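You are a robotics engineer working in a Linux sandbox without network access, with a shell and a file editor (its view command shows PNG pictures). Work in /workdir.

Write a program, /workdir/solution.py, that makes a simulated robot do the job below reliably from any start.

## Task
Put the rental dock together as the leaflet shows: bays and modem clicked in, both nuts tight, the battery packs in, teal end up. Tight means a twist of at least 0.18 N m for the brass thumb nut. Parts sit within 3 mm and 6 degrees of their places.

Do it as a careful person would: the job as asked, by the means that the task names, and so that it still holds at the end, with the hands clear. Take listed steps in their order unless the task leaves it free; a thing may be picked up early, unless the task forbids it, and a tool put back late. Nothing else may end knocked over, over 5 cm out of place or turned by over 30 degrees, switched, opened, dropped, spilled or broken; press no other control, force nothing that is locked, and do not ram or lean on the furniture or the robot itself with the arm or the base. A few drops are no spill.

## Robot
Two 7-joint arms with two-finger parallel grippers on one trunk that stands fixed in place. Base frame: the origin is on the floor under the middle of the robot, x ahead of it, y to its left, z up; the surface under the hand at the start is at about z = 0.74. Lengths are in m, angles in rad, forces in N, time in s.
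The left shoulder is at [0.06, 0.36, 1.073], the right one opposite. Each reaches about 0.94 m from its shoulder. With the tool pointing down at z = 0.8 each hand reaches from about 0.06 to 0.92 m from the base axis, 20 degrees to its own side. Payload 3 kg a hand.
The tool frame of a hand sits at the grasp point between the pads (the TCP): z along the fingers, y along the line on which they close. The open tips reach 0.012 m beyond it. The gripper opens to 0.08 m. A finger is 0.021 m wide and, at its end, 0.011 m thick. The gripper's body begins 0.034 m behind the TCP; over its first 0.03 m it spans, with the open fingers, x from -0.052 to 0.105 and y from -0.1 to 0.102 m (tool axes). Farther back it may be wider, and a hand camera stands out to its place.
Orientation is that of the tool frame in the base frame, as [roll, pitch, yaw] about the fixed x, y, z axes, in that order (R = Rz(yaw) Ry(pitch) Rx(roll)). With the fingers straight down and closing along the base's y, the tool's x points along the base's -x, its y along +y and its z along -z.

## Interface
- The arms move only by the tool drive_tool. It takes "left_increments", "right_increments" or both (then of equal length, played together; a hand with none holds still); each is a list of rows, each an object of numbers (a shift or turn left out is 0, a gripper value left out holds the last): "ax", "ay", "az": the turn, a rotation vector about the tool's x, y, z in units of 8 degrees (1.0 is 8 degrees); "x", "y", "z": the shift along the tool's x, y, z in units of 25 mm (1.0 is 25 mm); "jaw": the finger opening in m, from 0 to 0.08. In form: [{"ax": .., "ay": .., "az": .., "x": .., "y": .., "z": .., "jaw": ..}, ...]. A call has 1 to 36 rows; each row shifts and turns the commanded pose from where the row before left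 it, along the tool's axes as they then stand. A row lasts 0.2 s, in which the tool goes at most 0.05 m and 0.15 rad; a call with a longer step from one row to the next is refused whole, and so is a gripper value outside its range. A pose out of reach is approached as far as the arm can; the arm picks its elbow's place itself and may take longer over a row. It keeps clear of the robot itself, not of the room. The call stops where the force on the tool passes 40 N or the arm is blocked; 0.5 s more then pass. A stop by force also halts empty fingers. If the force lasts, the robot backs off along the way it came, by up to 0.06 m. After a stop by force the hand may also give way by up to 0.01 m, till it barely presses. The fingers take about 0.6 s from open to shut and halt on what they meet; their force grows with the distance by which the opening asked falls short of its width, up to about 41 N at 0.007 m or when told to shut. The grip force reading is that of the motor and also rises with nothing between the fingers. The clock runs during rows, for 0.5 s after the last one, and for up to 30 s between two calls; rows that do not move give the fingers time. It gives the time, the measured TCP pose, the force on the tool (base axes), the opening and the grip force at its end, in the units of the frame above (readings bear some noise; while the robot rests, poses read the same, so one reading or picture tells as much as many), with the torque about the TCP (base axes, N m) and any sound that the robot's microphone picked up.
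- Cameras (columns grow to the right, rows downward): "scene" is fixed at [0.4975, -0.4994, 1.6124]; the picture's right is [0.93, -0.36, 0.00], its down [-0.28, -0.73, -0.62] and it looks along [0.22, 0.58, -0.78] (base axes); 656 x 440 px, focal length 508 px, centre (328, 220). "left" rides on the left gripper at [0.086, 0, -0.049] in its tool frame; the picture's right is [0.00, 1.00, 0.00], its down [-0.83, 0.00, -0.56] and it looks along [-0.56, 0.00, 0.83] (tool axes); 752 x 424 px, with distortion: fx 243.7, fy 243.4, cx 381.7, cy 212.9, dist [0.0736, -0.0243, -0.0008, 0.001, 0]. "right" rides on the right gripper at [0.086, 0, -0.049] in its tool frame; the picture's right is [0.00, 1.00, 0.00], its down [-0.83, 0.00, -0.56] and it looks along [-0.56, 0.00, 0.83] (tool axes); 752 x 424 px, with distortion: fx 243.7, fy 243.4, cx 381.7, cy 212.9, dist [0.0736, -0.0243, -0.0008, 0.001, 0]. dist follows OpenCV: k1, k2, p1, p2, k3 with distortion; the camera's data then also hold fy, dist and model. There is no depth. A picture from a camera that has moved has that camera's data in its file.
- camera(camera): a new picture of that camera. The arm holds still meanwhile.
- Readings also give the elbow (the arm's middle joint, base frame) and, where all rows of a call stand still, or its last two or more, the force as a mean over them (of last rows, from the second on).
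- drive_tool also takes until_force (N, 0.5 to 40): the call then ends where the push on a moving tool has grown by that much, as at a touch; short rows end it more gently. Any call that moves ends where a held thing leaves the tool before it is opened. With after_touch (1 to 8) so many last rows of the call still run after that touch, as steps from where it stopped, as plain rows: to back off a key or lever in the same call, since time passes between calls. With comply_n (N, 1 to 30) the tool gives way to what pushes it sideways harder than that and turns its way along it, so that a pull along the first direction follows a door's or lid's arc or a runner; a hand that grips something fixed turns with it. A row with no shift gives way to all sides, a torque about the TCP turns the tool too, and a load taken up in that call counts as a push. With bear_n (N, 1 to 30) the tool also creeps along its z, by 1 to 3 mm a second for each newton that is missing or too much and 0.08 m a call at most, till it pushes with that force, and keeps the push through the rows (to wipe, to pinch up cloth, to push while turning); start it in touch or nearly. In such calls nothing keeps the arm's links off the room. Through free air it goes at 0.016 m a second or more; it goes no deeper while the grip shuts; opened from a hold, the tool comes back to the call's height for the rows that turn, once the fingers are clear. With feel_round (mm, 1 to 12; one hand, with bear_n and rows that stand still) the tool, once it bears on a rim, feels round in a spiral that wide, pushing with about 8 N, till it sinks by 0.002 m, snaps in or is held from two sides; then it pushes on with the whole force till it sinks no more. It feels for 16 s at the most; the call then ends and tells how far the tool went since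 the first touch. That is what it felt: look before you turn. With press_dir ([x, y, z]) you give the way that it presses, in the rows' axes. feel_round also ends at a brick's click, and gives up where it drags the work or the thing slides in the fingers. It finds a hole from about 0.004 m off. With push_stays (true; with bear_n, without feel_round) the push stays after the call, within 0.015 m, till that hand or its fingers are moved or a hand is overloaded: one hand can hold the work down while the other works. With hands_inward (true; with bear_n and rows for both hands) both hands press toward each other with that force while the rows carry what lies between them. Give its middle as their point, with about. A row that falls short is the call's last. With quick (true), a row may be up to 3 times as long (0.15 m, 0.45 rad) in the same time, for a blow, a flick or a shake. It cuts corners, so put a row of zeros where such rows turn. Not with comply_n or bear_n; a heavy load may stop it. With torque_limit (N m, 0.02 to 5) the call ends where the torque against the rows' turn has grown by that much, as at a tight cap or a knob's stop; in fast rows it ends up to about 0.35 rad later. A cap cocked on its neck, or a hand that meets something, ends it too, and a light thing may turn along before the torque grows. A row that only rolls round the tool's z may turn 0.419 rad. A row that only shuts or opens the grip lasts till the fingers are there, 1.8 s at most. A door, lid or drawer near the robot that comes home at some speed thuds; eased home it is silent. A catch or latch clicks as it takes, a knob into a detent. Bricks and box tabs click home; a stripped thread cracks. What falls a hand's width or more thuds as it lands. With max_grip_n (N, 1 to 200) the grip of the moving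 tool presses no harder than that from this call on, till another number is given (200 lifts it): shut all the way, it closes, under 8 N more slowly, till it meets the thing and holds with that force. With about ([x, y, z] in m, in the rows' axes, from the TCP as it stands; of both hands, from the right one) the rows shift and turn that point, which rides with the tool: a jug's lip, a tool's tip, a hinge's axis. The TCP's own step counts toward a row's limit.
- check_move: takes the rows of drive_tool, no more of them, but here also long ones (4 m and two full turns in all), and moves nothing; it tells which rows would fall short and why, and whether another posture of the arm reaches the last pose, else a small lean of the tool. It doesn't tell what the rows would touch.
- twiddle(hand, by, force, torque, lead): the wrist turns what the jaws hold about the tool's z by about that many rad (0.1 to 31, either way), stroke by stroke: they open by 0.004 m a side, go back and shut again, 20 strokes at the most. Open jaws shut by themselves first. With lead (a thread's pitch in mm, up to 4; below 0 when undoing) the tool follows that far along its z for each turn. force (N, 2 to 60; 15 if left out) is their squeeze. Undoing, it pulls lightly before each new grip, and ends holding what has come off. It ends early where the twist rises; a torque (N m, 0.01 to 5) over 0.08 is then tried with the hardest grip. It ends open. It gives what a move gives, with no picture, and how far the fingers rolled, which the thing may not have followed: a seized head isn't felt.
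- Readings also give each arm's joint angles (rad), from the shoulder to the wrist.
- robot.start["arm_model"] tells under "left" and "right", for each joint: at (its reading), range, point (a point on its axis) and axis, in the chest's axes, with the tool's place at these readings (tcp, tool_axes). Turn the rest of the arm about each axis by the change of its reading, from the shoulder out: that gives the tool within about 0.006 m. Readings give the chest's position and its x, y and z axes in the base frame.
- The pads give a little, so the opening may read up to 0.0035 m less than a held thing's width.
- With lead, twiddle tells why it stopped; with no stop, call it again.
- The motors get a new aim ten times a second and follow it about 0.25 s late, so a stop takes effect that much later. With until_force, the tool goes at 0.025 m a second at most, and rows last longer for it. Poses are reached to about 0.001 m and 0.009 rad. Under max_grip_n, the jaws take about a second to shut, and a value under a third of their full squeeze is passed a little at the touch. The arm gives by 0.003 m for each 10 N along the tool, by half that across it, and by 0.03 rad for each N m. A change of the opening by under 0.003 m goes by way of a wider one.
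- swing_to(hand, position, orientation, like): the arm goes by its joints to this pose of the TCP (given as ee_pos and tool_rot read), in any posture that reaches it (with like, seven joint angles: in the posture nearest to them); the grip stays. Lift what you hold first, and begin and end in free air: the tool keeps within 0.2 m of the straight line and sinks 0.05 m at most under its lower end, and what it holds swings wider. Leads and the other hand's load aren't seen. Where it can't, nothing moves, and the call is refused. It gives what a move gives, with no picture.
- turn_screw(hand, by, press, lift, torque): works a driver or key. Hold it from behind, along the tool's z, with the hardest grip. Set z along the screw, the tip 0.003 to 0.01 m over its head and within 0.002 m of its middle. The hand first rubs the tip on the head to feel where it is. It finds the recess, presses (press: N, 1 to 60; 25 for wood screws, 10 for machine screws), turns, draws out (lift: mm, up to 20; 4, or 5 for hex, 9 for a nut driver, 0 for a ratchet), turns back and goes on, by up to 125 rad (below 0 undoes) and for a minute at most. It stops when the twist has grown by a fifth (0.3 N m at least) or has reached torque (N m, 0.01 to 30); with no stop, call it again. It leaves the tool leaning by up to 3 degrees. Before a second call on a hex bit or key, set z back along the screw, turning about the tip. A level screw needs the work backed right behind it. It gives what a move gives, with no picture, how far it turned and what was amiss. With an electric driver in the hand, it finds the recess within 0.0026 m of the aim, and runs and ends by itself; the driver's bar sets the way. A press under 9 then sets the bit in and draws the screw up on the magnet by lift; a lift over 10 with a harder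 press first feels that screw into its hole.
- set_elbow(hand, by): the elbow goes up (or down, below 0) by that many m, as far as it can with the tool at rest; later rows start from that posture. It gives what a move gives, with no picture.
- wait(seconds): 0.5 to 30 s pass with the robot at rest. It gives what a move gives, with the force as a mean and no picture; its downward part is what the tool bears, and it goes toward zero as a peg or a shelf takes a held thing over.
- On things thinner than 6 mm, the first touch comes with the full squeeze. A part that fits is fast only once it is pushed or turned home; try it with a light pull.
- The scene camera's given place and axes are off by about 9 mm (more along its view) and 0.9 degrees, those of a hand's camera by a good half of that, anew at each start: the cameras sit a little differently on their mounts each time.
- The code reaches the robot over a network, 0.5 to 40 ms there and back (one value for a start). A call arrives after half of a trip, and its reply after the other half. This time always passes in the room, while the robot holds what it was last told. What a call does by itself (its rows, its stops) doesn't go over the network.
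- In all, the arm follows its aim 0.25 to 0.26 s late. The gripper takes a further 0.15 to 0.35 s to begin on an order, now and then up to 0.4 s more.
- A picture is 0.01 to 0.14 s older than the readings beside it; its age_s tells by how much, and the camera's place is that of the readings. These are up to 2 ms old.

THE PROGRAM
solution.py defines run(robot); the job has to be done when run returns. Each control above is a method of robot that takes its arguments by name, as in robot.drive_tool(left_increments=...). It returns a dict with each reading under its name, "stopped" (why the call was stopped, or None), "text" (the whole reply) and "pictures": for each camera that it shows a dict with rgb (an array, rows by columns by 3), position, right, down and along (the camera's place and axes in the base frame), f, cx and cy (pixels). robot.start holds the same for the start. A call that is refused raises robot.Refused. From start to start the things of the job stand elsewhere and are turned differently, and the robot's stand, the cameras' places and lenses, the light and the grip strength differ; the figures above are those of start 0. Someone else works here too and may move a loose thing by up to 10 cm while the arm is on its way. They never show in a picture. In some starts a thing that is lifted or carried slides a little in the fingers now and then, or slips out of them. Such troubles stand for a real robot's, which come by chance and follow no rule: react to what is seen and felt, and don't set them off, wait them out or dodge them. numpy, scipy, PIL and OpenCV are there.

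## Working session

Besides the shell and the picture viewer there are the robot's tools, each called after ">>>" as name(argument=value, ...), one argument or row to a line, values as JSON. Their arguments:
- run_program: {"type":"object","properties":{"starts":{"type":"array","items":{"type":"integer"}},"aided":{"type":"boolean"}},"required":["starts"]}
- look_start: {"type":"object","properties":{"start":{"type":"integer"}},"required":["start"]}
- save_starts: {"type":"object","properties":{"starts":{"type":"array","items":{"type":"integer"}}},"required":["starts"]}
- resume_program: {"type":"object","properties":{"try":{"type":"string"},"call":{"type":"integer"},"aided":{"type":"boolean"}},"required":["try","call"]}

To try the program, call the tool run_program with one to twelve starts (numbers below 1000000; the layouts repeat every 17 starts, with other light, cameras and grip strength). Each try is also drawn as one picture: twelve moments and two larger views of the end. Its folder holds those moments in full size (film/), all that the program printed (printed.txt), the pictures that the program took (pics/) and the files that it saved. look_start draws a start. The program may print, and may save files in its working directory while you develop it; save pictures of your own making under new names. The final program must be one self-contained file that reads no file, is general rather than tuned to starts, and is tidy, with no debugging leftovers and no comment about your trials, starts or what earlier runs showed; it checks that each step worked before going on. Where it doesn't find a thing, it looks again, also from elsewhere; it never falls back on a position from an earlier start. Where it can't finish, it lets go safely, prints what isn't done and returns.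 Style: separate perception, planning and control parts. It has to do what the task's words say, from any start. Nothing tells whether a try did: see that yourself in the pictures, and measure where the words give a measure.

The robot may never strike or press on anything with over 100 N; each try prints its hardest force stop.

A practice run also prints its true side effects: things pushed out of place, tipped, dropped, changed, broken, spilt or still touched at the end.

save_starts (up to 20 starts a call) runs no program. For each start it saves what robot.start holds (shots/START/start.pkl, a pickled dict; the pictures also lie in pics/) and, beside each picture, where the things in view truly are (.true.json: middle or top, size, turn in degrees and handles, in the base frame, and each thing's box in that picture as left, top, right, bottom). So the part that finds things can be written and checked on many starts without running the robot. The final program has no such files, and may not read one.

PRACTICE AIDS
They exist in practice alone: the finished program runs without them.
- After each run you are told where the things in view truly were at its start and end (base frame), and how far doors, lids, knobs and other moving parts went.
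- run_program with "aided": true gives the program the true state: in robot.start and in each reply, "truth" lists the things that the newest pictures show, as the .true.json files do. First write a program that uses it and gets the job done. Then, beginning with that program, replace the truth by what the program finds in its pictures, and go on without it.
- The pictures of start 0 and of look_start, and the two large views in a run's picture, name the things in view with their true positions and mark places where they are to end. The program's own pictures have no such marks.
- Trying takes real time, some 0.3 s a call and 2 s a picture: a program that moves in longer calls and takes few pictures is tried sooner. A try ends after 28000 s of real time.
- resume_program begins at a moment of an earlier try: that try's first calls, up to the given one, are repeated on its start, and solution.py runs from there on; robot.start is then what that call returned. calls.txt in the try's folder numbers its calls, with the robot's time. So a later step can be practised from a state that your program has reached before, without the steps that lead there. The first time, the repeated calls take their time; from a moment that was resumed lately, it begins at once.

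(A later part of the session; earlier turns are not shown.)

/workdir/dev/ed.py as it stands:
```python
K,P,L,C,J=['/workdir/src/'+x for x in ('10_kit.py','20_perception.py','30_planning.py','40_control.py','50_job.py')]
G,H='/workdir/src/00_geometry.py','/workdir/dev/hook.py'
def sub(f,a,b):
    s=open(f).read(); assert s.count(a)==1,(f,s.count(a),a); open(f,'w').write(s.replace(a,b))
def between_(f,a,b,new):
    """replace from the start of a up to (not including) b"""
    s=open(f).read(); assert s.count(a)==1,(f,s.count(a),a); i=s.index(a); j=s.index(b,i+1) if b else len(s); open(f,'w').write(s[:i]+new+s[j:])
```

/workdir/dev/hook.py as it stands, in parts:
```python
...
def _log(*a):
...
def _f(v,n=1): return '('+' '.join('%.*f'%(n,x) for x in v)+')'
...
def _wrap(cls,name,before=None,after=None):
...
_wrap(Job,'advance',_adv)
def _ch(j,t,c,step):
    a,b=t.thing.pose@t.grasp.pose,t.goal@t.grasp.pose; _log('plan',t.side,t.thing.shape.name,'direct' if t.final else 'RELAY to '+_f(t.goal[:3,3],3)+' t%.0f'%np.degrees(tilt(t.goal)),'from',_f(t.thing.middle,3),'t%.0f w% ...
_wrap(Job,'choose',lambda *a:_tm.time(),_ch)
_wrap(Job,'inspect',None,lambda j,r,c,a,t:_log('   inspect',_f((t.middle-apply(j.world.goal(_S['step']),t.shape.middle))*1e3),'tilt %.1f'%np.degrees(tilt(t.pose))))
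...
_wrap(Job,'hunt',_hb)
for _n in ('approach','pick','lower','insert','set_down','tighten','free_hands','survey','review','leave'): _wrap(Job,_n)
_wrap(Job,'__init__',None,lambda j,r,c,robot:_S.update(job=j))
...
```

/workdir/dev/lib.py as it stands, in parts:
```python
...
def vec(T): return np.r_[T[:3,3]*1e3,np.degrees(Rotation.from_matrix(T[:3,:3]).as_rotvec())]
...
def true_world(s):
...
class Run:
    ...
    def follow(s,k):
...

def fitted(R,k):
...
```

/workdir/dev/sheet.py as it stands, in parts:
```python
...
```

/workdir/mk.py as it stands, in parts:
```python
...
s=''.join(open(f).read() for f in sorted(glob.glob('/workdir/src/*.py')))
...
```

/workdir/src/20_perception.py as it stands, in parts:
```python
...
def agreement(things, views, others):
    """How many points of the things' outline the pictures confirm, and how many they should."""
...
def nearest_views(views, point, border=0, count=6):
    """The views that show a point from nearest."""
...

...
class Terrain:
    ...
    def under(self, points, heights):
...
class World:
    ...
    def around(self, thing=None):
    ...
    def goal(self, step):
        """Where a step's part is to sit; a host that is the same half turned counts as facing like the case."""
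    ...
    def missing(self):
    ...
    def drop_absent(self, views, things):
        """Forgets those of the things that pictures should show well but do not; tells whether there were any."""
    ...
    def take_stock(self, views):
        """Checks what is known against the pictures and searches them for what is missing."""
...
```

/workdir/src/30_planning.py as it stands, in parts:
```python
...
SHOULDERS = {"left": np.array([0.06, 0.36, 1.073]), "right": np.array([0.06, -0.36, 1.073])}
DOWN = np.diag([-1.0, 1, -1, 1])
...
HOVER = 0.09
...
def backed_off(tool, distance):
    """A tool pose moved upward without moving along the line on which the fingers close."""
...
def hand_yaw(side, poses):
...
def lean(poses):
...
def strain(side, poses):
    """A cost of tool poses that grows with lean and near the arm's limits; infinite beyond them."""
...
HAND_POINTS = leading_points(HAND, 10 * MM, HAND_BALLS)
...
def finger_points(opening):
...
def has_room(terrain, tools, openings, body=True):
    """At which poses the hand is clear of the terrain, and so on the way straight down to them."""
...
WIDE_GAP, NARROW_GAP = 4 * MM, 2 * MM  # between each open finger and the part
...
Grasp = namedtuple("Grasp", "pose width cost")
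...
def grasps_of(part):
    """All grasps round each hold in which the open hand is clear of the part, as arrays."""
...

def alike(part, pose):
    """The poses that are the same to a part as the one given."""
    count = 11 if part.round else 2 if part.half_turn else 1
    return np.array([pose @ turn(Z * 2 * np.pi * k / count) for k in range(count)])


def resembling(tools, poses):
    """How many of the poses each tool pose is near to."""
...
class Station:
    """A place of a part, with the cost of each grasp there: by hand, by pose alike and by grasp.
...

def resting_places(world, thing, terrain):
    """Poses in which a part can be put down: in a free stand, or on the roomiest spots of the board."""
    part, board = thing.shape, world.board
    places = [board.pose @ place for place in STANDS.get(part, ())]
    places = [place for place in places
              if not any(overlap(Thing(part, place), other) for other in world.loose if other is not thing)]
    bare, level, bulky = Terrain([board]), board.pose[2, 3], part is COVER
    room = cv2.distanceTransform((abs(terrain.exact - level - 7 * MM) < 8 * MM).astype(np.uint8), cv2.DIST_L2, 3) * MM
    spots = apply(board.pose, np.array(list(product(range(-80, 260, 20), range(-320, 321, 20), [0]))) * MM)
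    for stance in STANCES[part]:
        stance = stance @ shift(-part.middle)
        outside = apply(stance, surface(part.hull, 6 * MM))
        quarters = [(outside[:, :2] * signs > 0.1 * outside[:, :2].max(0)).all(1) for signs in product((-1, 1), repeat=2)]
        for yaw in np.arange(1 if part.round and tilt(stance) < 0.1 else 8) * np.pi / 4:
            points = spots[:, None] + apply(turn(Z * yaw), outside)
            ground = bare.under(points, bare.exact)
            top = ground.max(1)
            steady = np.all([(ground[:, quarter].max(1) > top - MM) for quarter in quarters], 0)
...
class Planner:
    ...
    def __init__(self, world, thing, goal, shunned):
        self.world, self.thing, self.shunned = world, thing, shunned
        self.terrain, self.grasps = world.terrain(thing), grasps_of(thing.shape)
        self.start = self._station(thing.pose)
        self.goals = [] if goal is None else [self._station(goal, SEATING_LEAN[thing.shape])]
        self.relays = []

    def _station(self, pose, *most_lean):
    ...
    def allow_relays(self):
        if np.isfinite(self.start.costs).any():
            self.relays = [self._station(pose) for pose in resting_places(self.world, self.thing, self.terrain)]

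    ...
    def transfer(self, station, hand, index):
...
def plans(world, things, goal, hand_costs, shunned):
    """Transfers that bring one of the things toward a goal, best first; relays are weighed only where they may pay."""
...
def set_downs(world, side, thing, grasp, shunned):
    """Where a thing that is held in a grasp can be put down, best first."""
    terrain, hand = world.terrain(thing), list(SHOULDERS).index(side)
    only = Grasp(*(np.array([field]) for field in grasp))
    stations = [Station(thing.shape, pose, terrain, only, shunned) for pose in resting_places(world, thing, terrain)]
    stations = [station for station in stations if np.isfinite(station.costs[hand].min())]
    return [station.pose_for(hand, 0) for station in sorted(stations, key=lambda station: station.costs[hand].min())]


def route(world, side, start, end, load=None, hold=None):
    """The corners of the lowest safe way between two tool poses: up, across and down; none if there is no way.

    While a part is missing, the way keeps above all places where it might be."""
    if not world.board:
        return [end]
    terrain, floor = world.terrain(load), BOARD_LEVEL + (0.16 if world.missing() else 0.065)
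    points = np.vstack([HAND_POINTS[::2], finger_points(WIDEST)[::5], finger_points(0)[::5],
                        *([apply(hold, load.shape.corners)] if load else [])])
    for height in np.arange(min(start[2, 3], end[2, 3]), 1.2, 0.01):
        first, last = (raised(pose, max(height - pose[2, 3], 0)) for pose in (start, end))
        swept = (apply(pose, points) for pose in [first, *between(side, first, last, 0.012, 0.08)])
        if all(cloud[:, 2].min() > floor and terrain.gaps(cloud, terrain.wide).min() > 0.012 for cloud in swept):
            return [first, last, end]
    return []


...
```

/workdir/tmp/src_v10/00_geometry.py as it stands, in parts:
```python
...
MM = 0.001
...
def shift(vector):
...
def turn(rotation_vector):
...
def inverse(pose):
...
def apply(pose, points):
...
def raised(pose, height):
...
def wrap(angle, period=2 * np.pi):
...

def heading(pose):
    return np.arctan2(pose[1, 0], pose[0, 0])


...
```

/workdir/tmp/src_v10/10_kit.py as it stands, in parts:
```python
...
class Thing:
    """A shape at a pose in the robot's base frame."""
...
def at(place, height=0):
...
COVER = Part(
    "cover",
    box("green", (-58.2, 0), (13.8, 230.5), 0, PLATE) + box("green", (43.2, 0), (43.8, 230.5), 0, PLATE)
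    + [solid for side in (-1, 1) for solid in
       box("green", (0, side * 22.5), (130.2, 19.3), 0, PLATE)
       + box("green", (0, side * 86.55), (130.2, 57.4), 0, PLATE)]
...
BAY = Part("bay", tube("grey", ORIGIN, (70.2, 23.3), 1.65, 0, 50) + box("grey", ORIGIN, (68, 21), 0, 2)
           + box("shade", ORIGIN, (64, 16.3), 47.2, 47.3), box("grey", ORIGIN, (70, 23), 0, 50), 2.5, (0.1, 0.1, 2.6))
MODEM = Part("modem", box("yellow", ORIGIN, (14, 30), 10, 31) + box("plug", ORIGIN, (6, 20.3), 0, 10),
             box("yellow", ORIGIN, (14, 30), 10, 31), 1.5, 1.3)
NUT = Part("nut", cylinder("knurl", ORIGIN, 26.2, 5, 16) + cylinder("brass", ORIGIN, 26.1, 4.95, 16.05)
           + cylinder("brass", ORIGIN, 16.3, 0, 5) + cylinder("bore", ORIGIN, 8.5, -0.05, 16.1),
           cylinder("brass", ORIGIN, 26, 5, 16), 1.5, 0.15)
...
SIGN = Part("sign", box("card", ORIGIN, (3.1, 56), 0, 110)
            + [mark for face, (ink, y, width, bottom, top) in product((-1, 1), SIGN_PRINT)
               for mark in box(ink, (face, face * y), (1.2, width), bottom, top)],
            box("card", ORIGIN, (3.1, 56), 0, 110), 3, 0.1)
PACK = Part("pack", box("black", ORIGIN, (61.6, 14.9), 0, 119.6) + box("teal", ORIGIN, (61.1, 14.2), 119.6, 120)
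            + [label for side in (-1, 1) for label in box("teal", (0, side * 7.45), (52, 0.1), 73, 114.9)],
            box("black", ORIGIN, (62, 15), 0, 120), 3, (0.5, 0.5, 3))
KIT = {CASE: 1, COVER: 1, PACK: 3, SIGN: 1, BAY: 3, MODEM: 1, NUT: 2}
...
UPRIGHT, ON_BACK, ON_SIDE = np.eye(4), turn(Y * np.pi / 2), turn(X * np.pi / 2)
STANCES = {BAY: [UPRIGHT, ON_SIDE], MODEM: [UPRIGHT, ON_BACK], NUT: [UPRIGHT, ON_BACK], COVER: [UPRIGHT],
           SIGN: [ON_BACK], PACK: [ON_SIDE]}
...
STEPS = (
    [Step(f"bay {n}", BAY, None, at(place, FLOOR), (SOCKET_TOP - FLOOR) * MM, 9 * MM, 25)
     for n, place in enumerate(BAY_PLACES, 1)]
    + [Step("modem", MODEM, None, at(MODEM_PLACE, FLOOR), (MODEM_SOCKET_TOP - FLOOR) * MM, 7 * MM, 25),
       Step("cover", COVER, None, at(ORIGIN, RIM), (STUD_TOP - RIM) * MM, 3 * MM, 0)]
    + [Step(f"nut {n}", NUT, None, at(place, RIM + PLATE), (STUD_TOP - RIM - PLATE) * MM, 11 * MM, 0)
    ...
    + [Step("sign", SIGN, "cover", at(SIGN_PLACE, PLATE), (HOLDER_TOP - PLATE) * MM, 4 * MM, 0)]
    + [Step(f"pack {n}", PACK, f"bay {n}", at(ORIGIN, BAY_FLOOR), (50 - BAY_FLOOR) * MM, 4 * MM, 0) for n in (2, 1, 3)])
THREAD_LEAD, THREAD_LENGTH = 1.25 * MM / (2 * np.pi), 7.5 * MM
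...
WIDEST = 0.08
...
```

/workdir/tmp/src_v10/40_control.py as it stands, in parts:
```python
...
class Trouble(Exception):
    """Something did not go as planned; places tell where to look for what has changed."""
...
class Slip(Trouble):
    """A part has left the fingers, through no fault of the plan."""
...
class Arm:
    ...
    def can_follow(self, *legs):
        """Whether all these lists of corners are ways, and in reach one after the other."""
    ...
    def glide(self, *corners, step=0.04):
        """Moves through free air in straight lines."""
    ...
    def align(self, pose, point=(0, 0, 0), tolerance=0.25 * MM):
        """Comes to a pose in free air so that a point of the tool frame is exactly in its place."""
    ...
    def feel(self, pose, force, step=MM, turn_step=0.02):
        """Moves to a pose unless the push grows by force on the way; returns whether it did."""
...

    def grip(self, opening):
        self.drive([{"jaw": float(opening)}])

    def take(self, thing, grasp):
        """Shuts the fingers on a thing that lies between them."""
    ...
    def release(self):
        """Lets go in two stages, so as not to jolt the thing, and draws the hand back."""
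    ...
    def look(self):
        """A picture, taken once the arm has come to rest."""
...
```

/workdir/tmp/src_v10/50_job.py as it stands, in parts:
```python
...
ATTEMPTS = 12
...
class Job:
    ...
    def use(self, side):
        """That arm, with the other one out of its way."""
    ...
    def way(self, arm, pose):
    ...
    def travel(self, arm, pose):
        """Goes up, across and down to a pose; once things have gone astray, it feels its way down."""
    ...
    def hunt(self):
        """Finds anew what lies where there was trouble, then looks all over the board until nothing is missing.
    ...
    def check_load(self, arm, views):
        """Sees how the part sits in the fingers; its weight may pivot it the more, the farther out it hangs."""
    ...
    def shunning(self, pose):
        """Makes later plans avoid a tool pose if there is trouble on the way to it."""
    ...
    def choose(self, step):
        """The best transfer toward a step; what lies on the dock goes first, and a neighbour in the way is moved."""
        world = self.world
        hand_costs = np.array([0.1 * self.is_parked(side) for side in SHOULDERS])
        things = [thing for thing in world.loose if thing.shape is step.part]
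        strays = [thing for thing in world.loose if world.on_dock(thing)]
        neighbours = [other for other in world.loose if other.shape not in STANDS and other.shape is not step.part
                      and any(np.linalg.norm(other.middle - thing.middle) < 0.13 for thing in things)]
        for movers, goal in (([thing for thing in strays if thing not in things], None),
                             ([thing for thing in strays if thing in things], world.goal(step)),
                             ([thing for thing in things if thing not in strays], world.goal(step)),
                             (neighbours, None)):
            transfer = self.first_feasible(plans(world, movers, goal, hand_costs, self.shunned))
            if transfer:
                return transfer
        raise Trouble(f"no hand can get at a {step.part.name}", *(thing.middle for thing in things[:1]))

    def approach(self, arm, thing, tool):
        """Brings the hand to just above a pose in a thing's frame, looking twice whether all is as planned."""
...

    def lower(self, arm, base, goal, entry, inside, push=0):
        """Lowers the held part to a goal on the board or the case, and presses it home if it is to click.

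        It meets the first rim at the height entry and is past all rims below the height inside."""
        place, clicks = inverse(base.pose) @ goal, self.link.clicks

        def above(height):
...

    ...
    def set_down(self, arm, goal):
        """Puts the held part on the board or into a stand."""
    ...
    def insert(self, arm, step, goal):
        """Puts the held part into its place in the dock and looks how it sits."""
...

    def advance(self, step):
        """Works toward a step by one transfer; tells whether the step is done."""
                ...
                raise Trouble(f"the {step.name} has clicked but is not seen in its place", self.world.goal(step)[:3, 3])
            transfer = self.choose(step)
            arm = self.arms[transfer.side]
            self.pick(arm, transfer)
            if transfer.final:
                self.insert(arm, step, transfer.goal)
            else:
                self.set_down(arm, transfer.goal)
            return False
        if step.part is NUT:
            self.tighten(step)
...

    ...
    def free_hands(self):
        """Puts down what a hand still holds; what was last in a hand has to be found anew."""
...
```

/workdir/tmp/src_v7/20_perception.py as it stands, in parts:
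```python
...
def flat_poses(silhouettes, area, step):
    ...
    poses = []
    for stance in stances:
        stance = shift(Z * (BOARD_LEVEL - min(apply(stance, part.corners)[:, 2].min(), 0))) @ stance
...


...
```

```bash
cd /workdir && export OMP_NUM_THREADS=1 OPENBLAS_NUM_THREADS=1; python - <<'E'
exec(open('dev/ed.py').read())
between_(J,'    def approach(self, arm, thing, tool):','    def lower(self','''    def approach(self, arm, thing, tool):
        """Brings the hand to just above a pose in a thing's frame, looking twice whether all is as planned."""
        world, planned, views = self.world, thing.pose @ tool, []
        with self.shunning(planned):
            self.travel(arm, backed_off(planned, HOVER))
        near = [other for other in world.loose if np.linalg.norm(other.middle - thing.middle) < 0.15]
        for height, watched in ((0.03, near), (0.027, [thing])):
            views.append(arm.look())
            if not world.follow(thing, views) or world.drop_absent(views[-1:], watched):
                raise Trouble(f"something has changed round the {thing.shape.name}", thing.middle)
            if abs(thing.pose @ tool - planned)[:3, 3].max() > 6 * MM:
                raise Trouble(f"the {thing.shape.name} has moved", thing.middle)
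            arm.align(backed_off(thing.pose @ tool, height), tolerance=0.6 * MM)

    def pick(self, arm, transfer):
        """Takes a thing and lifts it. Fingers that are to end just above the ground feel for it."""
        thing, grasp = transfer.thing, transfer.grasp
        arm.grip(transfer.opening)
        self.approach(arm, thing, grasp.pose)
        pose = thing.pose @ grasp.pose
        with self.shunning(pose):
            skims = apply(pose, finger_points(transfer.opening))[:, 2].min() < thing.bottom + 1.5 * MM
            touched = (arm.feel(backed_off(pose, 4 * MM * skims), 4, 2.5 * MM)
                       or skims and arm.feel(backed_off(pose, -2 * MM), 2.5, 0.5 * MM))
            if np.linalg.norm((arm.pose - pose)[:3, 3]) > (2.5 if touched else 4) * MM:
                raise Trouble(f"the hand does not get down to the {thing.shape.name}", thing.middle)
            if touched:
                arm.glide(backed_off(arm.pose, 0.5 * MM))
            arm.take(thing, grasp)
            if arm.feel(raised(pose, 0.04), 7, 5 * MM) or not self.check_load(arm, [arm.look()]):
                arm.feel(pose, 10, 2 * MM)
                arm.release()
                raise Trouble(f"the {thing.shape.name} does not come up with the hand as it should", thing.middle)

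''')
E
cat > dev/a1.py <<'E'
exec(open('dev/lib.py').read())
n=0
for name in sorted(os.path.basename(d) for d in glob.glob('runs/0[23]?_*') if glob.glob(d+'/pics/*.png')):
    R=Run(name)
    for k,c in enumerate(R.d['follows']):
        if 'stock' in c or len(c['views'])!=2 or c['frame'] is not None or not c['ok'] or c['index']<2: continue
        w,t,V,c=fitted(R,k)
        if t not in w.loose or abs(V[0].tool[2,3]-V[1].tool[2,3])>0.1: continue
        a=agreement([t],V[-1:],w.around(t)); n+=1; inside=len(nearest_views(V[-1:],t.middle,50))
        if a[0]<0.5*a[1] or not inside or a[1]<0.15*len(t.shape.corners) and a[1]<60: print(name,k,t.shape.name,a,inside,w.drop_absent(V[-1:],[t]))
print(n)
E
python dev/a1.py; python dev/p1.py 0 1 6 | sed 's/.*|sig/sig/'; sed -i 's/for n in (2, 1, 3)/for n in (1, 2, 3)/' src/10_kit.py;  python dev/p1.py 0 1 6 9 11| sed 's/.*|sig/sig/'
```

```text
029_start57 88 nut (np.int64(32), 57) 1 False
029_start57 98 nut (np.int64(31), 66) 1 False
029_start57 103 nut (np.int64(23), 64) 1 False
029_start57 113 nut (np.int64(33), 77) 1 False
029_start57 287 pack (np.int64(90), 213) 1 False
029_start58 153 pack (np.int64(97), 218) 1 False
029_start58 158 pack (np.int64(88), 182) 1 False
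029_start59 192 pack (np.int64(17), 17) 1 False
029_start59 349 pack (np.int64(105), 217) 1 False
029_start61 98 cover (np.int64(75), 197) 1 False
029_start61 107 nut (np.int64(26), 75) 1 False
029_start61 167 pack (np.int64(94), 199) 1 False
029_start61 194 pack (np.int64(90), 200) 1 False
029_start61 203 pack (np.int64(89), 198) 1 False
029_start61 248 pack (np.int64(97), 199) 1 False
029_start61 262 pack (np.int64(106), 214) 1 False
030_start62 61 modem (np.int64(0), 110) 1 True
030_start64 64 cover (np.int64(202), 283) 0 False
030_start65 133 sign (np.int64(37), 40) 1 False
030_start66 87 nut (np.int64(30), 38) 1 False
268
2194 410
bay 3188 0.6s; modem 4410 0.5s; nut 2520 0.3s; cover 1146 1.0s; sign 4615 0.9s; pack 2490 0.6s; 
sig r w56|pac r w15 c0.1|pac r w62 l0.1/0.1|pac r w62 l0.1/0.1 14s
sig r w56|pac r w15 c0.1|pac r w62 l0.1/0.1|pac r w62 l0.1/0.1 5s
sig r w56|pac r w15 c0.1|pac r w62 l0.1/0.1|pac r w62 l0.1/0.1 9s
2194 410
bay 3188 0.6s; modem 4410 0.7s; nut 2520 0.5s; cover 1146 1.1s; sign 4615 0.9s; pack 2490 0.6s; 
sig r w56|pac r w62 l0.1/0.1|pac r w15 c0.1|pac r w62 l0.1/0.1 18s
sig r w56|pac r w62 l0.1/0.1|pac r w15 c0.1|pac r w62 l0.1/0.1 10s
sig r w56|pac r w62 l0.1/0.1|pac r w15 c0.1|pac r w62 l0.1/0.1 11s
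sig r w56|pac r w62 l0.1/0.1|pac r w15 c0.1|pac r w62 l0.1/0.1 9s
sig r w56|pac r w62 l0.1/0.1|pac r w15 c0.1|pac r w62 l0.1/0.1 6s
```

```bash
cd /workdir && export OMP_NUM_THREADS=1 OPENBLAS_NUM_THREADS=1; python - <<'E'
exec(open('dev/ed.py').read())
sub(L,'''def route(world, side''','''def drags(world, thing, shunned):
    """Ways to slide a thing to where a hand can take it, with the shut fingertips pressed on its top; best first.

    Each is a hand and its poses at the start and at the end."""
    terrain, grasps, skin = world.terrain(thing), grasps_of(thing.shape), apply(thing.pose, thing.shape.skin)
    top, tips, options = skin[skin[:, 2] > skin[:, 2].max() - 2 * MM].mean(0), finger_points(0), []
    starts = np.array([turn(Z * yaw) @ turn((roll, pitch, 0)) @ DOWN for yaw, roll, pitch in
                       product(np.arange(24) * np.pi / 12, (0, -0.25, 0.25), (0, -0.3, 0.3, -0.6, 0.6))])
    for start in starts:
        points = apply(start, tips)
        start[:3, 3] = top - points[points[:, 2] < points[:, 2].min() + MM].mean(0)
    starts = starts[has_room(terrain, starts, 0)]
    sunk = min(terrain.gaps(skin, terrain.exact).min(), 0)
    for bearing, length in product(np.arange(12) * np.pi / 6, (0.01, 0.02, 0.035)):
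        move = turn(Z * bearing)[:3, 0] * length
        gaps = terrain.gaps(skin + np.linspace(0, move, 6)[:, None], terrain.exact)
        if len(starts) and gaps.min() > sunk - MM and gaps[-1].max() < gaps[0].max() + 0.012:
            station = Station(thing.shape, shift(move) @ thing.pose, terrain, grasps, shunned)
            cost, ends = min((station.costs + grasps.cost).min(), 5) + 5 * length, shift(move) @ starts
            for side in SHOULDERS:
                costs = np.where(has_room(terrain, ends, 0), strain(side, ends) + 3 * resembling(starts, shunned), np.inf)
                options.append((cost + costs.min(), side, starts[costs.argmin()], ends[costs.argmin()]))
    return [option[1:] for option in sorted(options, key=lambda option: option[0]) if np.isfinite(option[0])]


def route(world, side''')
sub(J,'''            if transfer:
                return transfer
        raise Trouble(f"no hand can get at a {step.part.name}", *(thing.middle for thing in things[:1]))
''','''            if transfer:
                return transfer
        return None
''')
sub(J,'''    def lower(self, arm, base''','''    def drag_free(self, part):
        """Slides a part that no hand can take away from what is in the way, and finds it anew."""
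        things = [thing for thing in self.world.loose if thing.shape is part]
        for thing in things:
            for side, start, end in drags(self.world, thing, self.shunned)[:8]:
                arm = self.use(side)
                if arm.can_follow(self.way(arm, backed_off(start, HOVER)), [start, end]):
                    arm.grip(0)
                    self.approach(arm, thing, inverse(thing.pose) @ start)
                    self.shunned.append(start)
                    arm.drag(end[:3, 3] - start[:3, 3])
                    self.suspects.append(thing.middle)
                    return self.hunt()
        raise Trouble(f"no hand can get at a {part.name}", *(thing.middle for thing in things[:1]))

    def lower(self, arm, base''')
sub(J,'''            transfer = self.choose(step)
            arm = self.arms[transfer.side]
            self.pick(arm, transfer)
            if transfer.final:
                self.insert(arm, step, transfer.goal)
            else:
                self.set_down(arm, transfer.goal)
            return False
''','''            transfer = self.choose(step)
            if transfer:
                self.carry(transfer, step)
            else:
                self.drag_free(step.part)
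            return False
''')
sub(J,'''    def advance(self, step):''','''    def carry(self, transfer, step):
        arm = self.arms[transfer.side]
        self.pick(arm, transfer)
        if transfer.final:
            self.insert(arm, step, transfer.goal)
        else:
            self.set_down(arm, transfer.goal)

    def advance(self, step):''')
sub(C,'''    def grip(self, opening):''','''    def drag(self, move):
        """Presses the fingertips lightly on what lies under them, draws it along and lifts them."""
        if self.feel(backed_off(self.pose, -0.033), 2.5):
            self.feel(shift(move) @ self.pose, 5)
        self.glide(backed_off(self.pose, 0.04), step=0.015)

    def grip(self, opening):''')
sub(H,'''def _ch(j,t,c,step):
''','''def _ch(j,t,c,step):
    if t is None: return _log('plan NONE')
''')
sub(H,"for _n in ('approach',","_wrap(Arm,'drag',lambda a,m:_log('   drag',a.side,_f(m*1e3),'lean %.1f'%lean(a.pose)))\nfor _n in ('drag_free','approach',")
E
cat > dev/d1.py <<'E'
exec(open('dev/lib.py').read())
for name,k in (('030_start67',33),('030_start64',42)):
    R=Run(name); w,_,V,c=R.follow(k); w.take_stock(V); t=[t for t in w.loose if t.shape is MODEM][0]
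    print(name,vec(inverse(w.case.pose)@t.pose),(inverse(w.case.pose)@shift(t.middle))[:3,3]*1e3)
    t0=time.time(); D=drags(w,t,[]); print(len(D),time.time()-t0)
    T=w.terrain(t); g=grasps_of(MODEM)
    for side,a,b in D[:6]: print(side,(b-a)[:3,3]*1e3,'lean %.2f yaw %.1f'%(lean(a),hand_yaw(side,a)),(Station(MODEM,shift((b-a)[:3,3])@t.pose,T,g,[]).costs+g.cost).min())
E
python dev/d1.py; cat tmp/s2.txt
```

```text
030_start67 [  4.32  92.46  19.08  15.31  89.1  -15.31] [18.93 87.29 19.06]
0 0.6427335739135742
030_start64 [ -85.8    42.2    -1.85    7.26   -1.87 -142.33] [-87.34  42.08  13.58]
46 1.8942115306854248
left [-20.   0.   0.] lean 0.00 yaw -0.0 0.03980909287929535
right [-20.   0.   0.] lean 0.00 yaw 0.0 0.03980909287929535
left [-35.   0.   0.] lean 0.00 yaw -0.0 0.006251120008528233
right [-35.   0.   0.] lean 0.00 yaw 0.0 0.006251120008528233
left [-17.32  10.     0.  ] lean 0.00 yaw -0.0 0.08655776083469391
right [-17.32  10.     0.  ] lean 0.00 yaw 0.0 0.08655776083469391
163
57 135 3v 9s BAD ['sign e4 t1 s0.80'] left []
57 295 3v 5s  [] left [('pack', 0, 3), ('pack', 99, 3)]
```

```bash
cd /workdir && export OMP_NUM_THREADS=1 OPENBLAS_NUM_THREADS=1; python - <<'E'
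exec(open('dev/ed.py').read())
sub(L,'''def drags(world, thing''','''def pinches(thing):
    """Grasps at any yaw, also across a thing's corners, for where the hand has no room to meet its faces."""
    skin, grasps = apply(thing.pose, thing.shape.skin), []
    top = shift(skin[skin[:, 2] > skin[:, 2].max() - 6 * MM].mean(0) * (1, 1, 0) + Z * skin[:, 2].max())
    for yaw, pitch, ahead, depth in product(np.arange(36) * np.pi / 18, np.arange(-4, 5) * 0.15, (0, -7, 7), (4, 8)):
        tool = top @ turn(Z * yaw) @ turn(Y * pitch) @ DOWN @ shift(np.array([ahead, 0, depth - 12]) * MM)
        x, y, z = apply(inverse(tool), skin).T
        span = y[(abs(x) < 12 * MM) & (z < 13 * MM)]
        if len(span) and np.ptp(span) < WIDEST - 2 * NARROW_GAP and z.min() > -0.02:
            grasps.append(Grasp(inverse(thing.pose) @ tool @ shift(Y * (span.max() + span.min()) / 2), np.ptp(span),
                                abs(ahead) / 14 + 2 / depth))
    return grasps


def drags(world, thing''')
E
cat > dev/d2.py <<'E'
# Monte Carlo: flat drops along the way; which can be taken, pinched, dragged?
exec(open('dev/lib.py').read())
rng=np.random.default_rng(int(sys.argv[1])); N=int(sys.argv[2]); FL=turn(X*np.pi)
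ST={MODEM:[ON_BACK,ON_BACK,ON_SIDE,FL],BAY:[ON_SIDE,ON_SIDE,ON_BACK,UPRIGHT],NUT:[UPRIGHT,FL],SIGN:[ON_BACK],PACK:[ON_SIDE]}
for names in [a.split(',') for a in sys.argv[3:]]:
  res=[]
  for n in range(N):
    name=rng.choice(names).replace('_',' '); w=true_world(int(rng.choice([0,1,6,7,9,10,13,16])))
    for step in STEPS:
        t=min([t for t in w.loose if t.shape is step.part],key=lambda t:np.linalg.norm(t.middle-w.case.middle)); w.loose.remove(t)
        if step.name==name: break
        t.pose=w.goal(step); w.built[step.name]=t
    T=w.terrain(); a,b=t.middle,w.goal(step)[:3,3]
    while True:
        p=a+(b-a)*rng.uniform(0,1)+rng.normal(size=3)*0.03; S=ST[t.shape]
        t.pose=shift(p)@turn(Z*rng.uniform(0,7))@S[rng.integers(len(S))]@shift(-t.shape.middle); sk=apply(t.pose,t.shape.skin)
        t.pose=raised(t.pose,-T.gaps(sk,T.exact).min()); g=T.under(sk,T.exact)
        if (g>g.max()-1e-3).mean()>0.7 and g.min()>0.735: break
    w.loose.append(t); g=grasps_of(t.shape); r='ok'
    if not np.isfinite(Station(t.shape,t.pose,T,g,[]).costs).any():
        P=pinches(t); r=''
        if P and np.isfinite(Station(t.shape,t.pose,T,Grasp(*map(np.array,zip(*P))),[]).costs[:,0]).any(): r+='P'
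        D=drags(w,t,[])
        if D and np.isfinite(Station(t.shape,shift((D[0][2]-D[0][1])[:3,3])@t.pose,T,g,[]).costs).any(): r+='D'
        print('  ',name,apply(inverse(w.case.pose),t.middle).round(3)*1e3,'yaw %.0f'%np.degrees(wrap(np.arctan2(*t.pose[[1,0],abs(t.pose[2,:3]).argmin()])-heading(w.case.pose),np.pi/2)),r or 'NONE',flush=True)
    res.append(r or 'NONE')
  print(names,{k:res.count(k) for k in set(res)},flush=True)
E
time python dev/d2.py 0 60 modem bay_1,bay_2,bay_3 nut_1,nut_2 sign pack_1,pack_2,pack_3; cat tmp/s2.txt
```

```text
   modem [13. 84. 27.] yaw 11 P
   modem [88. 73. 16.] yaw 34 P
   modem [-89.  23.   7.] yaw 35 PD
   modem [-22. 146.  16.] yaw -35 PD
   modem [-75.  14.  15.] yaw -22 P
   modem [-29. 130.  16.] yaw -22 PD
   modem [-90.   8.   7.] yaw 30 PD
   modem [32. 13. 27.] yaw 18 P
['modem'] {'P': 4, 'PD': 4, 'ok': 52}
['bay_1', 'bay_2', 'bay_3'] {'ok': 60}
   nut 1 [ -7. 129.   8.] yaw 2 P
   nut 2 [11. 76. 60.] yaw -34 PD
   nut 2 [92. 17.  8.] yaw -20 PD
['nut_1', 'nut_2'] {'P': 1, 'PD': 2, 'ok': 57}
   sign [ 101. -197.    2.] yaw -28 D
   sign [ 106. -146.    2.] yaw -44 D
   sign [  84. -224.    2.] yaw 41 D
   sign [ 102. -188.    2.] yaw 20 D
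   sign [  87. -150.    2.] yaw -41 NONE
   sign [  99. -171.    2.] yaw -28 D
   sign [ 107. -249.    2.] yaw 22 D
   sign [  88. -197.    2.] yaw -9 D
   sign [ 108. -188.    2.] yaw -14 D
   sign [  74. -191.    2.] yaw -13 NONE
   sign [ 111. -143.    2.] yaw -45 D
   sign [  72. -152.    2.] yaw 29 D
   sign [  91. -213.    2.] yaw 23 D
   sign [ 102. -165.    2.] yaw 12 D
   sign [ 254. -255.    2.] yaw 19 NONE
['sign'] {'D': 12, 'NONE': 3, 'ok': 45}
   pack 1 [-103. -166.    8.] yaw -2 PD
   pack 1 [ -99. -134.    8.] yaw 1 PD
   pack 3 [ -98. -206.    8.] yaw -7 D
   pack 1 [  57. -190.    8.] yaw 4 D
   pack 1 [-101. -166.    8.] yaw 2 NONE
   pack 2 [  69. -218.    8.] yaw 8 PD
   pack 2 [  50. -229.    8.] yaw 0 D
   pack 2 [  59. -238.    8.] yaw 7 D
   pack 2 [  56. -261.    8.] yaw -3 D
   pack 3 [  55. -246.    8.] yaw 8 PD
   pack 1 [ -98. -116.    8.] yaw 4 P
   pack 2 [  61. -255.    8.] yaw 21 D
   pack 1 [  49. -187.    8.] yaw 10 D
   pack 2 [  58. -245.    8.] yaw -13 D
   pack 1 [ -95. -181.    8.] yaw -2 D
   pack 3 [  76. -169.    8.] yaw -39 D
   pack 2 [-106.  -18.    8.] yaw 4 NONE
   pack 2 [  52. -233.    8.] yaw 2 D
   pack 1 [  65. -189.    8.] yaw 7 D
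   pack 1 [  57. -183.    8.] yaw 2 D
   pack 3 [  60. -216.    8.] yaw -24 PD
   pack 1 [  45. -204.    8.] yaw -0 NONE
   pack 2 [  49. -184.    8.] yaw 6 D
   pack 2 [  60. -254.    8.] yaw -4 D
   pack 1 [  84. -153.    8.] yaw 22 D
['pack_1', 'pack_2', 'pack_3'] {'P': 1, 'NONE': 3, 'D': 16, 'PD': 5, 'ok': 35}
163
57 135 3v 9s BAD ['sign e4 t1 s0.80'] left []
57 295 3v 5s  [] left [('pack', 0, 3), ('pack', 99, 3)]
58 27 3v 3s BAD ['bay e2 t35 s0.83'] left []
real	2m28.832s
user	1m30.995s
sys	0m3.374s
```

```bash
cd /workdir && export OMP_NUM_THREADS=1 OPENBLAS_NUM_THREADS=1; python - <<'E'
exec(open('dev/ed.py').read())
between_(L,'def pinches(thing):','def drags(','')
sub(L,'''def alike(part, pose):''','''def pinches(thing):
    """Grasps at any yaw, also across a thing's corners, for where the hand has no room to meet its faces."""
    skin, grasps = apply(thing.pose, thing.shape.skin), []
    for yaw, pitch, ahead, depth in product(np.arange(36) * np.pi / 18, np.arange(-4, 5) * 0.15, (0, -7, 7), (4, 8)):
        tool = shift(summit(skin, 6 * MM)) @ turn(Z * yaw) @ turn(Y * pitch) @ DOWN @ at((ahead, 0), depth - 12)
        x, y, z = apply(inverse(tool), skin).T
        span = y[(abs(x) < 12 * MM) & (z < 13 * MM)]
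        if len(span) and np.ptp(span) < WIDEST - 2 * NARROW_GAP and z.min() > -0.02:
            grasps.append(Grasp(inverse(thing.pose) @ tool @ shift(Y * (span.max() + span.min()) / 2), np.ptp(span),
                                2 + abs(ahead) / 14 + 2 / depth))
    return grasps


def alike(part, pose):''')
sub(G,'''def heading(pose):''','''def summit(points, depth):
    """The middle of the points that lie within a depth of the highest one, at that one's height."""
    top = points[:, 2].max()
    return np.r_[points[points[:, 2] > top - depth, :2].mean(0), top]


def heading(pose):''')
sub(L,'''def resting_places(world, thing, terrain):''','''def resting_places(world, thing, terrain, stances):''')
sub(L,'''    for stance in STANCES[part]:''','''    for stance in stances:''')
between_(L,'''        self.world, self.thing, self.shunned = world, thing, shunned''','''        self.start = self._station''','''        self.world, self.thing, self.shunned, self.terrain = world, thing, shunned, world.terrain(thing)
        self.grasps, self.stances = grasps_of(thing.shape), STANCES[thing.shape]
        if goal is None:
            self.grasps = Grasp(*map(np.array, zip(*zip(*self.grasps), *pinches(thing))))
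            self.stances = [*self.stances, shift(-thing.pose[:3, 3]) @ thing.pose]
''')
sub(L,'''            self.relays = [self._station(pose) for pose in resting_places(self.world, self.thing, self.terrain)]''','''            self.relays = list(map(self._station, resting_places(self.world, self.thing, self.terrain, self.stances)))''')
sub(L,'''    stations = [Station(thing.shape, pose, terrain, only, shunned) for pose in resting_places(world, thing, terrain)]''','''    places = resting_places(world, thing, terrain, [*STANCES[thing.shape], shift(-thing.pose[:3, 3]) @ thing.pose])
    stations = [Station(thing.shape, pose, terrain, only, shunned) for pose in places]''')
between_(L,'def drags(world, thing','def route(world','''def drags(world, thing, shunned):
    """Ways to slide a thing to where a hand can take it, with the shut fingertips pressed on its top; best first.

    Each is a hand and its poses at the start and at the end."""
    terrain, grasps, skin = world.terrain(thing), grasps_of(thing.shape), apply(thing.pose, thing.shape.skin)
    turns = [turn(Z * yaw) @ turn((roll, pitch, 0)) @ DOWN for yaw, roll, pitch in
             product(np.arange(24) * np.pi / 12, (0, -0.25, 0.25), (0, -0.3, 0.3, -0.6, 0.6))]
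    starts = np.array([shift(summit(skin, 2 * MM) + summit(-apply(pose, finger_points(0)), MM)) @ pose for pose in turns])
    starts, options = starts[has_room(terrain, starts, 0)], []
    for bearing, length in product(np.arange(12) * np.pi / 6, (0.01, 0.02, 0.035, 0.06)) if len(starts) else ():
        move = turn(Z * bearing)[:3, 0] * length
        gaps = terrain.gaps(skin + np.linspace(0, move, 9)[:, None], terrain.exact)
        if gaps.min() > min(gaps[0].min(), 0) - MM and gaps[-1].max() < gaps[0].max() + 0.012:
            station, ends = Station(thing.shape, shift(move) @ thing.pose, terrain, grasps, shunned), shift(move) @ starts
            cost = min((station.costs + grasps.cost).min() + 5 * length, 6 - 20 * length)
            cost = np.where(has_room(terrain, ends, 0), cost + 3 * resembling(starts, shunned), np.inf)
            for side in SHOULDERS:
                costs = cost + strain(side, ends)
                options.append((costs.min(), side, starts[costs.argmin()], ends[costs.argmin()]))
    return [option[1:] for option in sorted(options, key=lambda option: option[0]) if np.isfinite(option[0])]


''')
sub(J,'''                             (neighbours, None)):''','''                             (things, None), (neighbours, None)):''')
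sub(J,'''        """The best transfer toward a step; what lies on the dock goes first, and a neighbour in the way is moved."""''','''        """The best transfer toward a step, if there is any.

        What lies on the dock goes first. A part that cannot go on from where it is, or else its neighbour, is moved."""''')
E
cat > dev/d1.py <<'E'
exec(open('dev/lib.py').read())
for name,k in (('030_start67',33),('030_start64',42)):
    R=Run(name); w,_,V,c=R.follow(k); w.take_stock(V); t=[t for t in w.loose if t.shape is MODEM][0]
    t0=time.time(); D=drags(w,t,[]); print(len(D),time.time()-t0)
    t0=time.time(); x=next(plans(w,[t],None,np.zeros(2),[]),None); print(time.time()-t0)
    if x: a,b=t.pose@x.grasp.pose,x.goal@x.grasp.pose; print(x.side,x.grasp.width,x.grasp.cost,x.opening,lean(a),lean(b),vec(inverse(w.case.pose)@x.goal),hand_yaw(x.side,a))
E
python dev/d1.py; cat tmp/s2.txt
```

```text
0 0.9967641830444336
1.1208176612854004
54 4.476206302642822
35.108888387680054
left 0.03073895786070903 2.25 0.03873895786070903 0.0 0.0 [-80.11 178.19   0.91  -3.59   6.16 127.4 ] -0.17453292519943298
163
57 135 3v 9s BAD ['sign e4 t1 s0.80'] left []
57 295 3v 5s  [] left [('pack', 0, 3), ('pack', 99, 3)]
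58 27 3v 3s BAD ['bay e2 t35 s0.83'] left []
```

```bash
cd /workdir && export OMP_NUM_THREADS=1 OPENBLAS_NUM_THREADS=1; cat > tmp/t.py <<'E'
exec(open('dev/lib.py').read())
R=Run('030_start67'); w,_,V,c=R.follow(33); w.take_stock(V); t=[t for t in w.loose if t.shape is MODEM][0]; T=w.terrain(t)
skin=apply(t.pose,t.shape.skin); res=[]
for yaw,pitch,roll,ahead,depth in product(np.arange(36)*np.pi/18,np.arange(-5,6)*0.15,(0,-0.2,0.2),(0,-7,7,-14,14),(3,6)):
    tool=shift(summit(skin,6*MM))@turn(Z*yaw)@turn(X*roll)@turn(Y*pitch)@DOWN@at((ahead,0),depth-12)
    x,y,z=apply(inverse(tool),skin).T; span=y[(abs(x)<12*MM)&(z<13*MM)]
    if not len(span): continue
    tool=tool@shift(Y*(span.max()+span.min())/2); f=T.gaps(apply(tool,finger_points(np.ptp(span)+4e-3)),T.narrow).min()
    if f>0:
        P=apply(tool,HAND_POINTS); res.append((T.gaps(P,T.wide).min()*1e3,T.gaps(P,T.narrow).min()*1e3,f*1e3,yaw,pitch,roll,ahead,depth,np.ptp(span)*1e3))
print(len(res)); print(np.array(sorted(res)[::-1][:14]))
E
python tmp/t.py
```

```text
0
[]
```

```bash
cd /workdir && export OMP_NUM_THREADS=1 OPENBLAS_NUM_THREADS=1; cat > dev/place.py <<'E'

# ---- forced awkward places (practice only) ----
_R={}
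def _targets(r):
    u=r.uniform; s=lambda:r.choice([-1,1])
    return {'modem':[((u(-88,-84),u(0,60)),2,s()*u(0.4,0.8),(0,0,0)),((u(-40,20),u(133,137)),4,s()*u(0.4,0.8),(0,0.55*s(),0)),((u(38,42),u(-30,25)),16,s()*u(0.2,0.6),(0,u(-0.4,0.4),0))],
            'nut 1':[((u(-40,20),u(130,132)),2,0,(0,0,0))],
            'sign':[((u(85,100),u(-140,-125)),4,-np.pi/2+u(-0.3,0.3),(0,0.45,0))],
            'pack 3':[((u(-106,-100),u(20,50)),5,u(-0.04,0.04),(0.45,0,0))]}
_carry=Job.carry
def _c2(j,tr,step):
    if not _R: _R.update(_targets(np.random.default_rng(int(np.asarray(j.link.robot.start['pictures']['scene']['rgb'],float).sum())%100000)))
    if not(_R.get(step.name) and tr.final): return _carry(j,tr,step)
    xy,h,yaw,tl=_R[step.name].pop(0); arm=j.arms[tr.side]; j.pick(arm,tr); t=arm.load
    for flip in (0,np.pi):
        g=j.world.case.pose@at(xy,h)@turn(Z*yaw)@turn(tl)@turn(Z*flip); g=raised(g,0.748+h*MM-Thing(t.shape,g).bottom); tool=g@inverse(arm.hold)
        while not has_room(j.world.terrain(t),tool[None],arm.width+0.006)[0]: tool=raised(tool,0.002)
        if np.isfinite(strain(arm.side,tool)) and arm.can_follow(j.way(arm,tool)): break
    else: _log('cannot place'); return j.insert(arm,step,tr.goal)
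    j.travel(arm,tool); _log('INJECT place',step.name,_f(xy),'h%.0f'%((t.bottom-0.748)*1e3)); arm.release(); j.shunned=[]
    raise Slip('placed',t.middle)
Job.carry=_c2
Job.tighten=lambda j,step:None
_co=Job.carry_out
def _c(j,step):
    try: _co(j,step)
    except Trouble as e:
        _log('GAVE UP',step.name)
        if step.part in (BAY,COVER): raise
        j.free_hands(); KIT[step.part]-=(step.part in j.world.missing())
Job.carry_out=_c
Job.review=lambda j:None
_MOST=22; ATTEMPTS=18
E
python mk.py dev extra=dev/place.py; sleep 420; cat tmp/s2.txt; pgrep -f s2.py
```

```text
163
57 135 3v 9s BAD ['sign e4 t1 s0.80'] left []
57 295 3v 5s  [] left [('pack', 0, 3), ('pack', 99, 3)]
58 27 3v 3s BAD ['bay e2 t35 s0.83'] left []
62 26 3v 5s BAD ['nut e4 t1 s0.55'] left []
67 58 3v 7s  [] left [('modem', 90, 3)]
mean time 11.310739037449375
```

>>> run_program(
  starts=[68,69,74],
  aided=true,
)

```text
start 68: the program crashed; ended at 2308 s after 1459 calls; force stops 0; side effects: dock bank on the floor; picture: runs/032_start68/film.png
truly, at the start (base frame, m): dock cover middle [0.82, 0.06, 0.771], turned -90.0 degrees; rent sign middle [0.815, -0.2, 0.803], turned -90.0 degrees; slim battery pack middle [0.625, -0.12, 0.808], turned -90.0 degrees; slim battery pack middle [0.625, -0.175, 0.808], turned -90.0 degrees; slim battery pack middle [0.625, -0.23, 0.808], turned -90.0 degrees; charging bay middle [0.607, 0.225, 0.773], turned -66.0 degrees; charging bay middle [0.794, 0.343, 0.773], turned -175.0 degrees; charging bay middle [0.594, 0.43, 0.773], turned 150.0 degrees; modem plug middle [0.556, -0.028, 0.763], turned 30.0 degrees; brass thumb nut middle [0.88, 0.21, 0.756], turned -152.0 degrees; brass thumb nut middle [0.752, 0.389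, 0.756], turned 79.0 degrees; rental dock case middle [0.65, 0.06, 0.783], turned -90.0 degrees; rental dock board middle [0.735, 0.06, 0.758], turned -90.0 degrees
truly, at the end (base frame, m): dock cover middle [0.651, 0.06, 0.807], turned -90.0 degrees; rent sign middle [0.695, 0.06, 0.855], turned -90.0 degrees; slim battery pack middle [0.634, 0.106, 0.828], turned -90.0 degrees; slim battery pack middle [0.636, 0.059, 0.828], turned -90.0 degrees; charging bay middle [0.635, 0.105, 0.785], turned 90.0 degrees; charging bay middle [0.635, 0.06, 0.785], turned -90.0 degrees; charging bay middle [0.635, 0.015, 0.785], turned -90.0 degrees; brass thumb nut middle [0.635, 0.155, 0.815], turned 29.0 degrees; brass thumb nut middle [0.635, -0.035, 0.815], turned 160.0 degrees; rental dock case middle [0.65, 0.06, 0.783], turned -90.0 degrees; rental dock board middle [0.735, 0.06, 0.758], turned -90.0 degrees
modem: placed
modem: placed
modem: placed
nut 1: placed
sign: placed
pack 3: placed
pack 3: the pack has moved
pack 3: the pack has moved
pack 3: the fingers did not close well on the pack
pack 3: no hand can get at a pack
Traceback (most recent call last):
  File "solution.py", line 2125, in run
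    try: _run(_Robot(robot))
         ~~~~^^^^^^^^^^^^^^^
  File "solution.py", line 2024, in run
    stage()
    ~~~~~^^
  File "solution.py", line 2008, in work
    self.carry_out(step)
    ~~~~~~~~~~~~~~^^^^^^
  File "solution.py", line 2156, in _c
    try: _co(j,step)
         ~~~^^^^^^^^
  File "solution.py", line 1979, in carry_out
    self.hunt()
    ~~~~~~~~~^^
  File "solution.py", line 2063, in f
    c=before(self,*a,**k) if before else None
      ~~~~~~^^^^^^^^^^^^^
  File "solution.py", line 2106, in _hb
    if j.hunts>=_MOST: raise RuntimeError('too many hunts')
                       ^^^^^^^^^^^^^^^^^^^^^^^^^^^^^^^^^^^^
RuntimeError: too many hunts

start 69: the program crashed; ended at 2596 s after 1687 calls; force stops 0; side effects: dock bank on the floor; picture: runs/032_start69/film.png
truly, at the start (base frame, m): dock cover middle [0.8, -0.126, 0.771], turned 92.0 degrees; rent sign middle [0.815, -0.3, 0.803], turned -90.0 degrees; slim battery pack middle [0.625, -0.22, 0.808], turned -90.0 degrees; slim battery pack middle [0.625, -0.275, 0.808], turned -90.0 degrees; slim battery pack middle [0.625, -0.33, 0.808], turned -90.0 degrees; charging bay middle [0.865, 0.219, 0.773], turned -5.0 degrees; charging bay middle [0.789, 0.298, 0.773], turned -119.0 degrees; charging bay middle [0.6, 0.323, 0.773], turned -59.0 degrees; modem plug middle [0.818, 0.246, 0.763], turned 159.0 degrees; brass thumb nut middle [0.851, 0.15, 0.756], turned -14.0 degrees; brass thumb nut middle [0.714, 0.112, 0.756], turned 164.0 degrees; rental dock case middle [0.65, -0.04, 0.783], turned -90.0 degrees; rental dock board middle [0.735, -0.04, 0.758], turned -90.0 degrees
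truly, at the end (base frame, m): dock cover middle [0.654, -0.033, 0.807], turned -89.0 degrees; rent sign middle [0.704, -0.032, 0.855], turned -89.0 degrees; slim battery pack middle [0.638, 0.012, 0.828], turned -90.0 degrees; slim battery pack middle [0.638, -0.034, 0.828], turned -90.0 degrees; slim battery pack middle [0.358, -0.858, 0.007], turned -84.0 degrees; charging bay middle [0.639, -0.078, 0.785], turned -90.0 degrees; charging bay middle [0.639, -0.033, 0.785], turned -90.0 degrees; charging bay middle [0.639, 0.012, 0.785], turned -89.0 degrees; brass thumb nut middle [0.638, 0.062, 0.815], turned 8.0 degrees; brass thumb nut middle [0.639, -0.128, 0.815], turned 18.0 degrees; rental dock case middle [0.654, -0.033, 0.783], turned -90.0 degrees; rental dock board middle [0.735, -0.04, 0.758], turned -90.0 degrees; rental dock leaflet middle [1.064, -0.116, 0.873], turned -91.0 degrees
bay 3: the bay slipped out of the fingers
modem: placed
modem: the modem slipped out of the fingers
modem: placed
modem: placed
nut 1: placed
sign: placed
pack 3: placed
pack 3: the pack has moved
pack 3: the fingers did not close well on the pack
pack 3: no hand can get at a pack
pack 3: no hand can get at a pack
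Traceback (most recent call last):
  File "solution.py", line 2125, in run
    try: _run(_Robot(robot))
         ~~~~^^^^^^^^^^^^^^^
  File "solution.py", line 2024, in run
    stage()
    ~~~~~^^
  File "solution.py", line 2008, in work
    self.carry_out(step)
    ~~~~~~~~~~~~~~^^^^^^
  File "solution.py", line 2156, in _c
    try: _co(j,step)
         ~~~^^^^^^^^
  File "solution.py", line 1979, in carry_out
    self.hunt()
    ~~~~~~~~~^^
  File "solution.py", line 2063, in f
    c=before(self,*a,**k) if before else None
      ~~~~~~^^^^^^^^^^^^^
  File "solution.py", line 2106, in _hb
    if j.hunts>=_MOST: raise RuntimeError('too many hunts')
                       ^^^^^^^^^^^^^^^^^^^^^^^^^^^^^^^^^^^^
RuntimeError: too many hunts

start 74: the program ran to its end; ended at 2262 s after 1519 calls; force stops 0; side effects: dock bank on the floor; picture: runs/032_start74/film.png
truly, at the start (base frame, m): dock cover middle [0.836, -0.021, 0.771], turned 112.0 degrees; rent sign middle [0.815, -0.3, 0.803], turned -90.0 degrees; slim battery pack middle [0.625, -0.22, 0.808], turned -90.0 degrees; slim battery pack middle [0.625, -0.275, 0.808], turned -90.0 degrees; slim battery pack middle [0.625, -0.33, 0.808], turned -90.0 degrees; charging bay middle [0.552, 0.299, 0.773], turned -104.0 degrees; charging bay middle [0.798, 0.242, 0.773], turned 110.0 degrees; charging bay middle [0.646, 0.127, 0.773], turned -126.0 degrees; modem plug middle [0.582, 0.217, 0.763], turned 84.0 degrees; brass thumb nut middle [0.853, 0.157, 0.756], turned 165.0 degrees; brass thumb nut middle [0.655, 0.296, 0.756], turned -129.0 degrees; rental dock case middle [0.65, -0.04, 0.783], turned -90.0 degrees; rental dock board middle [0.735, -0.04, 0.758], turned -90.0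 degrees
truly, at the end (base frame, m): dock cover middle [0.648, -0.042, 0.807], turned -88.0 degrees; rent sign middle [0.696, -0.04, 0.855], turned -87.0 degrees; slim battery pack middle [0.633, 0.002, 0.828], turned -89.0 degrees; slim battery pack middle [0.633, -0.042, 0.828], turned -89.0 degrees; slim battery pack middle [0.355, 0.117, 0.007], turned -99.0 degrees; charging bay middle [0.634, -0.088, 0.785], turned -89.0 degrees; charging bay middle [0.633, -0.043, 0.785], turned 91.0 degrees; charging bay middle [0.632, 0.002, 0.785], turned 91.0 degrees; brass thumb nut middle [0.631, 0.052, 0.815], turned 7.0 degrees; brass thumb nut middle [0.635, -0.138, 0.815], turned -5.0 degrees
modem: placed
nut 1: placed
sign: placed
pack 3: placed
pack 3: no hand can get at a pack
pack 3: no hand can get at a pack
pack 3: the fingers did not close well on the pack
pack 3: the fingers did not close well on the pack
pack 3: no hand can get at a pack
pack 3: no hand can get at a pack
pack 3: no hand can get at a pack
pack 3: no hand can get at a pack
pack 3: no hand can get at a pack
pack 3: no hand can get at a pack
pack 3: no hand can get at a pack
pack 3: no hand can get at a pack
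pack 3: no hand can get at a pack
The dock is put together.
```

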